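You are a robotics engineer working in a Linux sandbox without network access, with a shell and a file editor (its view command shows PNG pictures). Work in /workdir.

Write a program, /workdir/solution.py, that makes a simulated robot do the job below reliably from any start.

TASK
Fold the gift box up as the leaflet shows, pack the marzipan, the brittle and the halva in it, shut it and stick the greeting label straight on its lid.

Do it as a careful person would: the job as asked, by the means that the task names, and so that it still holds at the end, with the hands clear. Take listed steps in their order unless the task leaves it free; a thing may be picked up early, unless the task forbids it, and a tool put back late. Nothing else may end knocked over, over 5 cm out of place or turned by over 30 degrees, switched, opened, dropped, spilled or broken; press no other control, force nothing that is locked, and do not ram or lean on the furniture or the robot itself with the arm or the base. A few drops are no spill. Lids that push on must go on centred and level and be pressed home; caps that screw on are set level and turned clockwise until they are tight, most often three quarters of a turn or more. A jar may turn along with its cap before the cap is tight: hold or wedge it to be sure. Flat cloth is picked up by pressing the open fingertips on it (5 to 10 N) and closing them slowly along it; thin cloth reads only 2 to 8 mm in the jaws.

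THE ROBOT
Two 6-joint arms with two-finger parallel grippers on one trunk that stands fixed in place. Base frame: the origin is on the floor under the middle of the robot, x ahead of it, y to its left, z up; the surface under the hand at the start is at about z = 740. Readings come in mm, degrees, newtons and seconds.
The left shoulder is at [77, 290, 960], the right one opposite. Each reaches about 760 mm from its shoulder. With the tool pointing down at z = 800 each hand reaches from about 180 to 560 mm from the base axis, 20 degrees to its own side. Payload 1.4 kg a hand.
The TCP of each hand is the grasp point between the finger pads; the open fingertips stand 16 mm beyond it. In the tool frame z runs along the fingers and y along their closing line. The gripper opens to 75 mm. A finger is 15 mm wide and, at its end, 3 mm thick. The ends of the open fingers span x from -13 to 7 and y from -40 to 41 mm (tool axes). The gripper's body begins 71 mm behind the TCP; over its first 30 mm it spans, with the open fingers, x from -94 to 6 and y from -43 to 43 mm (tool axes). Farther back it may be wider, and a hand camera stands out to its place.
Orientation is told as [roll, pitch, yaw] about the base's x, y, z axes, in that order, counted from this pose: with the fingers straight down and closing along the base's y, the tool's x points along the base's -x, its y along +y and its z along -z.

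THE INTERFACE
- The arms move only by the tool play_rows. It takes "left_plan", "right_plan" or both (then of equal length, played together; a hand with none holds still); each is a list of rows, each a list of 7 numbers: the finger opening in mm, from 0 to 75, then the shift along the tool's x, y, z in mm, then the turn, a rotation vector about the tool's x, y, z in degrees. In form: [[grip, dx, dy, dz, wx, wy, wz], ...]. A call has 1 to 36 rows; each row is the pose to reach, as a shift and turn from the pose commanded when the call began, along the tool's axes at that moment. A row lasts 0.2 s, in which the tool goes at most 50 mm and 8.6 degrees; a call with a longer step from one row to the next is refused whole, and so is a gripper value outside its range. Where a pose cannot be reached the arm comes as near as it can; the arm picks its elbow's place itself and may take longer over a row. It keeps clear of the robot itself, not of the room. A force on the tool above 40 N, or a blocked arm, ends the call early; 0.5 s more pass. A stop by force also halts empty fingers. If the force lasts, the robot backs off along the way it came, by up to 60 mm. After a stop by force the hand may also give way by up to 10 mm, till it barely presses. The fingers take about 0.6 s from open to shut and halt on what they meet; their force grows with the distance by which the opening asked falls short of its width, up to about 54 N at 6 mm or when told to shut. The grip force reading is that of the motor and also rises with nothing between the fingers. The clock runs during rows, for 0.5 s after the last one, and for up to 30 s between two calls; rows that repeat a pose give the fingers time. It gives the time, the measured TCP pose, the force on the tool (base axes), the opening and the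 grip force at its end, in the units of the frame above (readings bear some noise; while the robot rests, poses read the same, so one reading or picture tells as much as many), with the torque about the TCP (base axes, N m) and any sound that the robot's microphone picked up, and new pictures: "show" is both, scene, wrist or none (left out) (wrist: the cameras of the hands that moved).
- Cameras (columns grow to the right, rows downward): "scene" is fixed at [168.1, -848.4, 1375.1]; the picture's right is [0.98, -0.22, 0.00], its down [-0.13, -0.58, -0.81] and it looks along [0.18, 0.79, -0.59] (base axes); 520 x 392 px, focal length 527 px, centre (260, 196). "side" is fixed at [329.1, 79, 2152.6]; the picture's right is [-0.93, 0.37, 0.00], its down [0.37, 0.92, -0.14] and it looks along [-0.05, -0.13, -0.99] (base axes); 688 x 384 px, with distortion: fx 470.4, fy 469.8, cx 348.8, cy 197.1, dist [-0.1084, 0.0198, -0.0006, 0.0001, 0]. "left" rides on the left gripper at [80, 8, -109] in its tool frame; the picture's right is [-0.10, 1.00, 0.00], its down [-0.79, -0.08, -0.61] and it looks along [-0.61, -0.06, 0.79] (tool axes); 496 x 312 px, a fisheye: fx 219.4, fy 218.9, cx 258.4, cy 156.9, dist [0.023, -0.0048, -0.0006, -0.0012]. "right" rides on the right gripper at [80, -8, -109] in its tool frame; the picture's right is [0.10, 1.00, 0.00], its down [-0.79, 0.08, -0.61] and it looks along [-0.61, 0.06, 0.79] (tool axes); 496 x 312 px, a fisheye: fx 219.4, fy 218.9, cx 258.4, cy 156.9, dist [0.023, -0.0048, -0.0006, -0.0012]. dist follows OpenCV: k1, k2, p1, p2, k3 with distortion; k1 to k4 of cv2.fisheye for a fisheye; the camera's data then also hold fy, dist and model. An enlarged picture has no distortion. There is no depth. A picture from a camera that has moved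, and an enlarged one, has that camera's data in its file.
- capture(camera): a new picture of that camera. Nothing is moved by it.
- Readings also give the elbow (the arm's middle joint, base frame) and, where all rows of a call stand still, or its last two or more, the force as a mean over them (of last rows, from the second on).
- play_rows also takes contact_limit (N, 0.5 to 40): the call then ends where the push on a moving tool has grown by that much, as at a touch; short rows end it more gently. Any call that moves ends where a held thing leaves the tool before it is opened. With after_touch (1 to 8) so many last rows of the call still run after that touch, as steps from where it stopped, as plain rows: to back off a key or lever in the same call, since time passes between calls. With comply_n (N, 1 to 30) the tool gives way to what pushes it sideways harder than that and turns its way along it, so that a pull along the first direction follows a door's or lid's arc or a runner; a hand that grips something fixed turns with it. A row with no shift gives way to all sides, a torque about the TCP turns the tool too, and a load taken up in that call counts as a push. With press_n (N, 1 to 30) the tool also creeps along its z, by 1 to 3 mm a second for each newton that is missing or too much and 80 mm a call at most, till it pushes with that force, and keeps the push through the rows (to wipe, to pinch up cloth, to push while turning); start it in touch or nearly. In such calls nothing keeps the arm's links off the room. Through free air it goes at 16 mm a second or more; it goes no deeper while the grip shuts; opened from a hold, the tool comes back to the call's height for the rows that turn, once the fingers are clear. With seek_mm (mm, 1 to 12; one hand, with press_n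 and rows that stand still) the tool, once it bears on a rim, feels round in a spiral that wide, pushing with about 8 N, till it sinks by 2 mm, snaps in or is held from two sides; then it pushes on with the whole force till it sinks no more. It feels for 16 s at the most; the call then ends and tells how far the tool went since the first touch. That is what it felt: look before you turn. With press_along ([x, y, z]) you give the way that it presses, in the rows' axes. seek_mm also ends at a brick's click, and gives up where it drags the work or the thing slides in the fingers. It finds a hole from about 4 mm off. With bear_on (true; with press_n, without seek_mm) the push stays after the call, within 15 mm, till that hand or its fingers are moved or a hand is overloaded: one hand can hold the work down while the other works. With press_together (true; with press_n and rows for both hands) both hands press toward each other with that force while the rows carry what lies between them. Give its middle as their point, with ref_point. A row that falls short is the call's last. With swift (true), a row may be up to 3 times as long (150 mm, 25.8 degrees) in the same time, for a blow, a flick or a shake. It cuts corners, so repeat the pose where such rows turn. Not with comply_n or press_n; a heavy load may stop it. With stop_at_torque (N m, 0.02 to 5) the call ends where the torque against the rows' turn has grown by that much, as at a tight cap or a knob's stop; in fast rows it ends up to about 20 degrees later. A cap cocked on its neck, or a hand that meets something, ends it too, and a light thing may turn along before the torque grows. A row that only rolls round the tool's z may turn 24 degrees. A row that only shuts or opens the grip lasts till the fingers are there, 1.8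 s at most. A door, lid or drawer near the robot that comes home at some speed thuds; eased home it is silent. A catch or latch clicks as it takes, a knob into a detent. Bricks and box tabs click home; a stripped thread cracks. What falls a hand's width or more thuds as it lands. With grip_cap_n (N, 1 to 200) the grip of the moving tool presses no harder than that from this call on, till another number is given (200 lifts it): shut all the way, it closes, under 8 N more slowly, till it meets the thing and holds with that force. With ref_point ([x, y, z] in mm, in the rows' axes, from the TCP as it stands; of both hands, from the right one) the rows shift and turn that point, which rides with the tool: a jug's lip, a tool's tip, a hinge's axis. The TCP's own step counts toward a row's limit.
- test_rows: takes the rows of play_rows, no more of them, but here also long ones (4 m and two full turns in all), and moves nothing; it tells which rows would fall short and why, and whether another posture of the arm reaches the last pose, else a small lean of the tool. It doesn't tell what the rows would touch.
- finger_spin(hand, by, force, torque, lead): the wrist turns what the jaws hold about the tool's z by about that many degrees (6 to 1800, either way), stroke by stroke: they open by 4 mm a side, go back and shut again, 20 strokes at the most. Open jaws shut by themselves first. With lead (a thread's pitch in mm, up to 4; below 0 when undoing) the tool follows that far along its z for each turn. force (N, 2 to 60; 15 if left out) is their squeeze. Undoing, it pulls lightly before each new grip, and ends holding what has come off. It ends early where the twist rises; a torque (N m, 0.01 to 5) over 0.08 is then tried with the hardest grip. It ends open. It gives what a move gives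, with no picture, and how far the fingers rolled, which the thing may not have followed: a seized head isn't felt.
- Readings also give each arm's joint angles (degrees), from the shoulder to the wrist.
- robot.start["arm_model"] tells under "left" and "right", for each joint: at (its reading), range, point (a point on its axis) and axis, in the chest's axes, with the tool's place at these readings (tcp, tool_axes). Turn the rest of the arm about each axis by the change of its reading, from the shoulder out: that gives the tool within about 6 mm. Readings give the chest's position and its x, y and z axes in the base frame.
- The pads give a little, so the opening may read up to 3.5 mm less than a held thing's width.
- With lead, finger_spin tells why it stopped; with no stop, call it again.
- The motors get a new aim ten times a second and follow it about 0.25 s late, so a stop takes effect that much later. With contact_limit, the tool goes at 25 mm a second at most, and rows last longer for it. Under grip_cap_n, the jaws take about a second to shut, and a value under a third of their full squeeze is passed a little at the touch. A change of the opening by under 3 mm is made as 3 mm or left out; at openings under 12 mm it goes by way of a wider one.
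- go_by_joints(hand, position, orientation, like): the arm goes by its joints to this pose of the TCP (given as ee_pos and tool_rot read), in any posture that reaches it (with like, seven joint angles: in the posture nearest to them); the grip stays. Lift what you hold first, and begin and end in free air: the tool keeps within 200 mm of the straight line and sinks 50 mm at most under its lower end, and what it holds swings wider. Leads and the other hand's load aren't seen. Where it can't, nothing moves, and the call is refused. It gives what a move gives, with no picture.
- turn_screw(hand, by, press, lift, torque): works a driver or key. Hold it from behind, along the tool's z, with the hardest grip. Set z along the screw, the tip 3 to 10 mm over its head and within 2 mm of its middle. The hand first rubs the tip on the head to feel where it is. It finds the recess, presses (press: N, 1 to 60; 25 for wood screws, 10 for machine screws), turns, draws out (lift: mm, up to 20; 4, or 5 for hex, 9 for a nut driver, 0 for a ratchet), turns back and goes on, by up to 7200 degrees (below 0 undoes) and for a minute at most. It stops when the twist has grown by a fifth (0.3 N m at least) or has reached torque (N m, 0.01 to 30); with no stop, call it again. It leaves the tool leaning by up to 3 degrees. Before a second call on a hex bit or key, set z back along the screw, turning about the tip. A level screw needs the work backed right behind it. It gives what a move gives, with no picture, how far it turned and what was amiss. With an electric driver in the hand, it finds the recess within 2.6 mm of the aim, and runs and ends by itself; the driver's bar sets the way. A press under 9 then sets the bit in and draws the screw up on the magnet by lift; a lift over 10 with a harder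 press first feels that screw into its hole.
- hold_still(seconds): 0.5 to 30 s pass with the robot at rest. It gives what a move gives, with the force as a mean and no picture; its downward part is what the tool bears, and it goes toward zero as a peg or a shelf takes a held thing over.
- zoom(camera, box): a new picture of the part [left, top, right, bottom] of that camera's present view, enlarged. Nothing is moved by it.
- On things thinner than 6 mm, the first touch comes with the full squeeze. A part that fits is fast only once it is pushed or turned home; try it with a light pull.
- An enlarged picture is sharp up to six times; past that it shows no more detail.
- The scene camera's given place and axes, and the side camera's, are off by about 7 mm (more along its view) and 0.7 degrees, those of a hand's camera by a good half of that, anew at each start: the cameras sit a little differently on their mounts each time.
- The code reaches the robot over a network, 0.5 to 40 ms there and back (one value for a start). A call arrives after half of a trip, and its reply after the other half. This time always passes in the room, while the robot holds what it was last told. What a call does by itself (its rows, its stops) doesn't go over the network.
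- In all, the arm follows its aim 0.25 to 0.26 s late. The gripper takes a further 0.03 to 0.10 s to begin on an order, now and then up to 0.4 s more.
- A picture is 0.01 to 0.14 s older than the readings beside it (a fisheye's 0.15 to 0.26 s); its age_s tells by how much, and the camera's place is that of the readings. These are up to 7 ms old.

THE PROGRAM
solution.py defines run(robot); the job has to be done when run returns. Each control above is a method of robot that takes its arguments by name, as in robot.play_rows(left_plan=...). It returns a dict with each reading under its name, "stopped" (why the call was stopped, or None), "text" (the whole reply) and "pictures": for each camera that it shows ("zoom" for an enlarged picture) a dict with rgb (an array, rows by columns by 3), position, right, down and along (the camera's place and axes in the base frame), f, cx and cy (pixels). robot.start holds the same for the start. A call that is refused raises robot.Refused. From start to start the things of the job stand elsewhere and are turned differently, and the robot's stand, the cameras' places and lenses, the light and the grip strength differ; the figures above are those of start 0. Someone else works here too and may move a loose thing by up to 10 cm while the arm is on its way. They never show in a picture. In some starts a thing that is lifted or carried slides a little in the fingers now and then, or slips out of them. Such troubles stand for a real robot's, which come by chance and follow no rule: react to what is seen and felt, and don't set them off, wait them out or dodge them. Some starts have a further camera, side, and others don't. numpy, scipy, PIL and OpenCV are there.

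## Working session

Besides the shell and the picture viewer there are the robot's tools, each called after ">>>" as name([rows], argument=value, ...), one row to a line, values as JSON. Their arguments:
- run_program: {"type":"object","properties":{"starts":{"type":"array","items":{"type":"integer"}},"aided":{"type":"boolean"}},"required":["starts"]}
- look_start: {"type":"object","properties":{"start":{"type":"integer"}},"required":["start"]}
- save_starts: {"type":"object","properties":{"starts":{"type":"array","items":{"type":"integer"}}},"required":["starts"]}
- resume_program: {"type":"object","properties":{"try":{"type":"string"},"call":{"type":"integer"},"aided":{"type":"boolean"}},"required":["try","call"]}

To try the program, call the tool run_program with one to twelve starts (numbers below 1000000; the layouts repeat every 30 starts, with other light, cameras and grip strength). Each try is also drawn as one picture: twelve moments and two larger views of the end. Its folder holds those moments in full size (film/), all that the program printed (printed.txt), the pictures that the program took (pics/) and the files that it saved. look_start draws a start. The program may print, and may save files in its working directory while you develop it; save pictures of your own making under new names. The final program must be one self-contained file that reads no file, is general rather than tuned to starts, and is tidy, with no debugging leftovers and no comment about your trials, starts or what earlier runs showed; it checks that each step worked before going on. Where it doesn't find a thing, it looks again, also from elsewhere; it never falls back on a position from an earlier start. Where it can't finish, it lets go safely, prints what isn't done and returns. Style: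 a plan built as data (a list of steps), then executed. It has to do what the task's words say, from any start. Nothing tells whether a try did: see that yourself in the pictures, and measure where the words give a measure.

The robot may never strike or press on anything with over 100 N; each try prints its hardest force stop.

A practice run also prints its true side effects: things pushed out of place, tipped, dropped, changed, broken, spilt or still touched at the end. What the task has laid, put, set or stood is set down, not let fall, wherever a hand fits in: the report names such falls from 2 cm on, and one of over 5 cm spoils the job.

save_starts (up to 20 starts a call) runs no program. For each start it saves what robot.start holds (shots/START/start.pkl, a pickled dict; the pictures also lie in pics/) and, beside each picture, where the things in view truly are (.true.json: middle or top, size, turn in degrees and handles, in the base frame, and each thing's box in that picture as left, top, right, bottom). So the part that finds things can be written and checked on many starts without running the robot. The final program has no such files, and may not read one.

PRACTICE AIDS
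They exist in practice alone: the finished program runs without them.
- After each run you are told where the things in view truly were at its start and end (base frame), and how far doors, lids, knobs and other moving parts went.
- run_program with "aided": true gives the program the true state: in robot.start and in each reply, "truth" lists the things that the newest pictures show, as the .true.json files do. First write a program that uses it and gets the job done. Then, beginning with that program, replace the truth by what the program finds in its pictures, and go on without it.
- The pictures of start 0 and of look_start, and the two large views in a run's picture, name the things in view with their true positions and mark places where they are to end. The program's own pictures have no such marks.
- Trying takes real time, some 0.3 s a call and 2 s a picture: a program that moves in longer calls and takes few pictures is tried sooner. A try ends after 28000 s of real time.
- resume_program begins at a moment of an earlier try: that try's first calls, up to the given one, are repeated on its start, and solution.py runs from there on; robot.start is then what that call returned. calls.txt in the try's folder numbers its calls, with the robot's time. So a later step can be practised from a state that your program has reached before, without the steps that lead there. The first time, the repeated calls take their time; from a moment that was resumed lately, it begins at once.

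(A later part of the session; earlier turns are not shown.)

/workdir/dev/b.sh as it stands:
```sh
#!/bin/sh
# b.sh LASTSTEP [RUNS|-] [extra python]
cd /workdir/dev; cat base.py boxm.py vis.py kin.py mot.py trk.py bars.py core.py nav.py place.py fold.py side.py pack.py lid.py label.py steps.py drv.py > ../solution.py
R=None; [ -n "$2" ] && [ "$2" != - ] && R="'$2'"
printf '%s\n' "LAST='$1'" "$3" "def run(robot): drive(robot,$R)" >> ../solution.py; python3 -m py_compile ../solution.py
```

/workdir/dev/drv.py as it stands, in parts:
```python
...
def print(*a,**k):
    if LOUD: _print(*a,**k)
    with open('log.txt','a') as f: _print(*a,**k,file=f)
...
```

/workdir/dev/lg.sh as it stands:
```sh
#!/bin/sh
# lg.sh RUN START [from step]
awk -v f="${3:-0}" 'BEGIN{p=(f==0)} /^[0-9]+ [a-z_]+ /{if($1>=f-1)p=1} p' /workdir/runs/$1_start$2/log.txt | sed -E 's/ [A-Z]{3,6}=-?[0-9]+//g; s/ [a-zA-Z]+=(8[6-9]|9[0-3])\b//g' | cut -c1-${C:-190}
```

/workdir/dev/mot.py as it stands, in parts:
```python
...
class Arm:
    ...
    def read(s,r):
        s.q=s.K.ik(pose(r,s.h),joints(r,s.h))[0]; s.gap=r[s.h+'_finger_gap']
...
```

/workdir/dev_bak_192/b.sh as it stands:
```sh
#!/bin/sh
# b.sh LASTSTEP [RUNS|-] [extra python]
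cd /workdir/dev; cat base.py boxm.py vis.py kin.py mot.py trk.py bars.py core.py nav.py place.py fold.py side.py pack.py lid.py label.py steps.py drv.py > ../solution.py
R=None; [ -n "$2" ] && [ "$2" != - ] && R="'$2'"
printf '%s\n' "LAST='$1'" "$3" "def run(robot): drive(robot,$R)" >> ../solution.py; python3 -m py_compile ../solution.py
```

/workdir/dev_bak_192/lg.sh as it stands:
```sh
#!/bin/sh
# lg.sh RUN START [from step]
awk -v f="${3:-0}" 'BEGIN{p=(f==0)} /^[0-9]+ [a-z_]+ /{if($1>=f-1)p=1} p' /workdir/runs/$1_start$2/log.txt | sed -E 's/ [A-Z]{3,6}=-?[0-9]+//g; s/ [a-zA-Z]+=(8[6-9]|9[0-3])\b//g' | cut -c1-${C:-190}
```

```bash
cd /workdir; dev/b.sh end 193 'MAXT=4; PEEK=0'; C=170 dev/lg.sh 193 87 | grep "@" | tail -8; cat dev/all.py | head -70
```

```text
45 pin_box left @ 382 380,-23,6,0 wingL=95
46 fold_tuck right @ 387 384,-22,9,0 tuck=67 wingL=95
47 pin_box left @ 387 384,-22,9,0 tuck=67 wingL=95
48 lower_lid right @ 393 386,-21,10,0 lid=74 tuck=121 wingL=95
49 press_lid right @ 401 386,-20,9,0 wingL=95
50 take_label @ 414 386,-20,9,0 wingL=95
51 stick_label @ 438 386,-20,9,0 wingL=95
52 smooth_label @ 444 386,-20,9,0 wingL=95
"""dry run of all layouts on an ideal robot: python3 dev/all.py LASTSTEP [layouts]; prints reach and body-guard margins by step"""
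import os,sys,collections,glob,json,pickle
os.chdir('/workdir/dev')
exec(''.join(open(f+'.py').read() for f in 'base boxm vis kin mot trk bars core nav place fold side pack lid label steps'.split()))
_print=print; notes=[]
def print(*a,**k): notes.append(' '.join(map(str,a)).strip())
def ints(v): return ','.join(f'{x:.0f}' for x in v)
def shot(i):
    d=pickle.load(open(f'/workdir/shots/{i}/start.pkl','rb')); T={}
    for f in glob.glob(f'/workdir/shots/{i}/pics/*.true.json'):
        for t in json.load(open(f))['things']: T[t['name']]=t
    return d,T
class Mock:
    class Refused(Exception): pass
    def __getattr__(s,n): return lambda **k: collections.defaultdict(float,stopped=None)
Bot.take=lambda s,r:r; Bot.press=lambda s,*a:s.heard.append('click'); _play=Bot.play; _shun=shun_body; _rows=Arm.rows
def play(s,ways,**k):
    for h,v in ways.items():
        a=s.arm[h]; q=a.q
        for T,g,F in v:
            q,e=a.K.ik(T,q,spare=3.5); m=job.worst.setdefault((job.step,h[0]),[99,0,99,99,99]); m[0]=min(m[0],body_room(T)); m[1]=max(m[1],e); m[2]=min(m[2],150-q[2])
            if job.step[:4] not in('take','pick','star'):
                P=np.vstack([tf(T,CLOUD),np.linspace(*a.K.chain(q)[1][2:4],6)-[0,0,35]])
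                for j,boxes in ((3,[(job.label@planar(40,0,0),120,118),(job.label,85,60)]),(4,[(up(t,SIZE[n][2]),*SIZE[n][:2]) for n,t in job.sweets.items() if n not in job.packed])):
                    for t,l,w in boxes: Q=tf(inv(t),P); m[j]=min(m[j],np.linalg.norm(np.maximum(np.c_[np.abs(Q[:,:2])-[l/2,w/2],Q[:,2]],0),axis=1).min())
            job.trail.append((job.step,h,job.B,T,g,dict(job.ang),job.frame[h],0,[(b.goal,b.grip) for o,b in s.arm.items() if o!=h][0]))
        a.q=a.qc=q; a.goal=a.cmd=T; a.grip=g; a.gap=max(g,9)
CLOUD=np.vstack([hand_cloud(75),hand_cloud(0)]); Bot.play=play; Arm.pose=lambda s:s.goal if hasattr(s,'goal') else s.K.fk(s.q)
fit_block=lambda v,n,T,*a:(T,1,1)
class Dry(Job):
    def look(s,*h,scan={},**k):
        pass
        for n in scan:
            if s.step=='flatten_front_ears': s.ang['front']=46
            if n[:3] in('ear','win') and s.ang[n]>70: s.ang[n]=89
            if n=='lid' and s.ang[n]>80: s.ang[n]=90
    def view(s,*a): pass
    def expect(s,*a): pass
    def wait(s,*a): pass
    def spot(s,*a): return 0
    def spot_label(s): return 0
    def in_reach(s,*a): return True
    def lies(s,*a): pass
    def check_pinch(s): pass
    def reach(s,h,T,aim=None): s.move(**{h:T}); return True
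    def label_truth(s): return ''
    def shut(s,*a): pass
    def state(s,*a): return ''
    def press_side(s,h,*p): s.follow({h:[s.astride(h,8)]}); s.bot.heard.append('click')
def make(i):
    global job
    d,T=shot(i); r=Mock(); r.start=d; s=job=Dry(r); b=T['gift box']; s.B=planar(*b['centre'][:2],b['yaw']+90,CARD_Z); s.frame={h:s.B for h in H}; s.least_x=s.B[0,3]-65-.9*abs(yaw_of(s.B))
    s.sweets={n:planar(*T[n]['centre'][:2],T[n]['yaw'],BOARD_Z) for n in SWEETS}; L=T['greeting label']; s.label=planar(*L['centre'][:2],L['yaw']+90,LABEL_Z); s.calibrated=True
    places=np.array([t[:2,3] for t in s.sweets.values()]); row=np.linalg.svd(places-places.mean(0))[2][0]; s.board=planar(*places.mean(0),np.degrees(np.arctan2(row[1],row[0])),BOARD_Z)
    s.worst={}; s.trail=[]; s.step='start'; s.move(**{h:at(LOOKOUTS[h][0],hand(h,0,-15,70)) for h in H}); return s
def one(i):
    s=make(i); notes.clear(); out=[]; start=ints([*s.B[:2,3],yaw_of(s.B)])
    try:
        for stage in build_plan()[2:]:
            for name,*args in stage.steps:
                s.step=name+''.join(str(a)[0] for a in args); getattr(s,name)(*args)
                if name==sys.argv[1]: raise StopIteration
    except StopIteration: pass
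    os.makedirs(f'/workdir/runs/dry{i}_',exist_ok=True); pickle.dump(s.trail,open(f'/workdir/runs/dry{i}_/trail.pkl','wb'))
    return f'{i} {start} '+' '.join(n.replace('drag to ','D').replace('to ','>') for n in notes if n[:2] in('dr','to','ti') and n[:4]!='tilt')+' | '+' '.join(f'{st}:{h}'+f'b{m[0]:.0f}'*int(m[0]<float(os.environ.get('BL',8)))+f'e{m[1]:.0f}'*int(m[1]>float(os.environ.get('EL',2)))+f'q{150-m[2]:.0f}'*int(m[2]<-5)+f'F{m[3]:.0f}'*int(m[3]<15)+f'S{m[4]:.0f}'*int(m[4]<15) for (st,h),m in s.worst.items() if m[2]<-5 or min(m[3:])<15 or m[0]<float(os.environ.get('BL',8)) or m[1]>float(os.environ.get('EL',2)))
if __name__=='__main__':
    import multiprocessing as mp
    for l in mp.Pool(2).imap(one,eval(sys.argv[2]) if len(sys.argv)>2 else range(30)): _print(l)
```

>>> resume_program(try="193_start87", call=401, aided=true)

```text
start 87: the program ran to its end; ended at 999 s after 38 calls; force stops 0; side effects: none; picture: runs/194_start87/film.png
truly, at the start (base frame, mm): gift box middle [310.0, -24.0, 741.0], turned -80.0 degrees; marzipan middle [519.0, 235.0, 757.0], turned 38.0 degrees; gift box inside top [314.0, -23.0, 743.0], turned -80.0 degrees; brittle middle [464.0, 296.0, 756.0], turned 42.0 degrees; halva middle [409.0, 357.0, 757.0], turned 46.0 degrees; greeting label middle [472.0, -388.0, 815.0], turned -75.0 degrees; gift box front wall middle [219.0, -39.0, 741.0], turned to 0.0 degrees (shut 90.0, open 0.0); gift box right front ear middle [241.0, -160.0, 741.0], turned to -0.0 degrees (shut 90.0, open 0.0); gift box right outer wall middle [332.0, -152.0, 741.0], turned to 0.0 degrees (shut 90.0, open 0.0); gift box left inner wall middle [276.0, 173.0, 741.0], turned to 0.0 degrees (shut 90.0, open 0.0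); gift box back wall middle [402.0, -8.0, 741.0], turned to -0.0 degrees (shut 90.0, open 0.0); gift box left wall top middle [282.0, 139.0, 741.0], turned to 0.0 degrees (shut 90.0, open 0.0); gift box right wall top middle [338.0, -186.0, 741.0], turned to 0.0 degrees (shut 90.0, open 0.0); gift box left front ear middle [199.0, 81.0, 741.0], turned to -0.0 degrees (shut 90.0, open 0.0); gift box left outer wall middle [288.0, 104.0, 741.0], turned to 0.0 degrees (shut 90.0, open 0.0); gift box left back ear middle [380.0, 112.0, 741.0], turned to 0.0 degrees (shut 90.0, open 0.0)
truly, at the end (base frame, mm): gift box middle [386.0, -20.0, 741.0], turned -81.0 degrees; marzipan middle [379.0, 39.0, 752.0], turned 5.0 degrees; gift box inside top [390.0, -19.0, 743.0], turned -81.0 degrees; brittle middle [393.0, -66.0, 751.0], turned 9.0 degrees; halva middle [384.0, -10.0, 752.0], turned 8.0 degrees; greeting label middle [383.0, -18.0, 804.0], turned -82.0 degrees; gift box left wall top middle [372.0, 74.0, 805.0], turned to 88.1 degrees (shut 90.0, open 0.0); gift box right wall top middle [401.0, -114.0, 805.0], turned to 87.4 degrees (shut 90.0, open 0.0); gift box left front ear middle [338.0, 69.0, 772.0], turned to 89.5 degrees (shut 90.0, open 0.0); gift box left outer wall middle [372.0, 78.0, 773.0], turned to 89.6 degrees (shut 90.0, open 0.0); gift box left lid wing middle [374.0, 64.0, 779.0], turned to 94.9 degrees (shut 90.0, open 0.0); gift box left inner wall middle [373.0, 70.0, 774.0], turned to 91.3 degrees (shut 90.0, open 0.0); gift box right front ear middle [367.0, -119.0, 772.0], turned to 89.5 degrees (shut 90.0, open 0.0); gift box right outer wall middle [401.0, -117.0, 773.0], turned to 89.6 degrees (shut 90.0, open 0.0); gift box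 right lid wing middle [400.0, -105.0, 779.0], turned to 93.2 degrees (shut 90.0, open 0.0); gift box right inner wall middle [400.0, -110.0, 774.0], turned to 91.9 degrees (shut 90.0, open 0.0)
truly, parts that move: gift box front wall turns from 90 (shut) to 0 (open) degrees: 0 at the start, -0.1 to 137.9 on the way, 89.4 at the end; gift box right front ear turns from 90 (shut) to 0 (open) degrees: -0 at the start, -6.3 to 147.4 on the way, 89.5 at the end; gift box right outer wall turns from 90 (shut) to 0 (open) degrees: 0 at the start, 0 to 90.5 on the way, 89.6 at the end; gift box left inner wall turns from 90 (shut) to 0 (open) degrees: 0 at the start, -0.1 to 109.4 on the way, 91.3 at the end; gift box back wall turns from 90 (shut) to 0 (open) degrees: -0 at the start, -0 to 138.6 on the way, 90.9 at the end; gift box left wall top turns from 90 (shut) to 0 (open) degrees: 0 at the start, 0 to 98.8 on the way, 88.1 at the end; gift box right wall top turns from 90 (shut) to 0 (open) degrees: 0 at the start, 0 to 90.7 on the way, 87.4 at the end; gift box left front ear turns from 90 (shut) to 0 (open) degrees: -0 at the start, -7.3 to 145.3 on the way, 89.5 at the end
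DONE 439 label -2,3,62,-1,2 3,60,10,-4,0 1,-46,10,0,0 0,10,10,-1,0 []
```

```bash
cd /workdir; cp -r dev dev_bak_194; cd dev; ls final.py 2>/dev/null; python3 - <<'E'
import ast
src=''.join(open(f+'.py').read() for f in 'base boxm vis kin mot trk bars core nav place fold side pack lid label steps'.split())
t=ast.parse(src)
out=[]
for n in t.body:
    if isinstance(n,ast.FunctionDef):
        if not ast.get_docstring(n): out.append(n.name)
    elif isinstance(n,ast.ClassDef):
        if not ast.get_docstring(n): out.append('['+n.name+']')
        out+=[n.name+'.'+m.name for m in n.body if isinstance(m,ast.FunctionDef) and not ast.get_docstring(m)]
print(' '.join(out))
print([x.id for n in t.body if isinstance(n,ast.Assign) for tg in n.targets for x in ast.walk(tg) if isinstance(x,ast.Name)])
import collections
c=collections.Counter([x.id for x in ast.walk(t) if isinstance(x,ast.Name)]+[x.attr for x in ast.walk(t) if isinstance(x,ast.Attribute)]+[x.value for x in ast.walk(t) if isinstance(x,ast.Constant) and isinstance(x.value,str)])
print('unused',[n.name for n in ast.walk(t) if isinstance(n,ast.FunctionDef) and not c[n.name]])
print('once',[k for k,v in c.items() if v==1 and k.isupper()])
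E
```

```text
rpy2R R2rpy rv logR T_ inv Rx Ry Rz interp pose camT project loadpic mir sym add frames tf flat_outline sample delta draw_box peak finger_edges fit_mount [Kin] Kin.__init__ Kin.chain Kin.fk Kin.jac joints grav body_room [Arm] Arm.__init__ Arm.read Arm.lag Arm.bend Arm.pose Arm.camera Arm.rows as_row Bot.__init__ Bot.take Bot.play Bot.halted Bot.err at half_planes outside rims stack carry corners hand_parts hand_mask View.__init__ View.px View.shift planar Fit.__init__ Fit.score Fit.sound inner_points sincos axes up back_off yaw_of place_of finger_points [Core] Core.__init__ Core.move Core.view Core.seen Core.shift_box Core.laden Core.home Core.park Core.survey Core.let_go Core.follow Core.expect Core.gripping Core.wait Core.find_blank hand_cloud slab [Travel] Travel.posture Travel.in_reach [Finding] Finding.find_things rectangle [Placing] Placing.clearance [Fold] Fold.clamp_strain Fold.pin_pose [Sides] [Pack] Pack.release [Lid] Lid.leave_tuck [Label] build_plan [Job] Job.perform Job.attempt
['R0', 'HALF_T', 'XW', 'XL', 'XT', 'YW', 'YTOP', 'YIN', 'YEDGE', 'YEAR', 'YWING', 'EAR', 'WING', 'PANELS', 'FINGER_BACK', 'FINGER_PAD', 'FINGER_END', 'MOUNT_SPREAD', 'JOINTS', 'H', 'DEAD', 'LASH', 'STIFF', 'FLEX', 'TIP', 'PALM', 'BALLS', 'SHORTFALL', 'NAMES', 'HULL', 'SIDES', 'RIM', 'RIM_OUT', 'RIM_PANEL', 'RIM_HINGE', 'OUTLINES', 'INNER', 'INNER_PANEL', 'SIZE', 'SWEETS', 'BOARD_Z', 'LABEL_Z', 'S', 'LR', 'OTHER', 'OPEN', 'TABLE', 'CARD_Z', 'CREASE', 'LOOKOUTS', 'FLAT', 'ROOM', 'EAR_REACH', 'EAR_SPAN', 'EAR_KEYS', 'FRONT_KEYS', 'ROOT', 'SLOT', 'SWEET_GRIP', 'CAMERA', 'LID_KEYS', 'LID_TOP', 'LID_MIDDLE', 'PINCHED', 'DROOP', 'GLARE', 'DEPTH_DOUBT', 'Stage', 'TRIES', 'SETBACKS']
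unused ['loadpic', 'flat_outline', 'draw_box', 'build_plan', '__init__', '__init__', '__init__', '__init__', '__init__', '__init__', 'give_up']
once ['INTER_LINEAR', 'LINE_AA', 'RETR_EXTERNAL', 'CHAIN_APPROX_SIMPLE', 'INTER_AREA', 'LINE_8', 'MORPH_CLOSE', '   HITCH']
```

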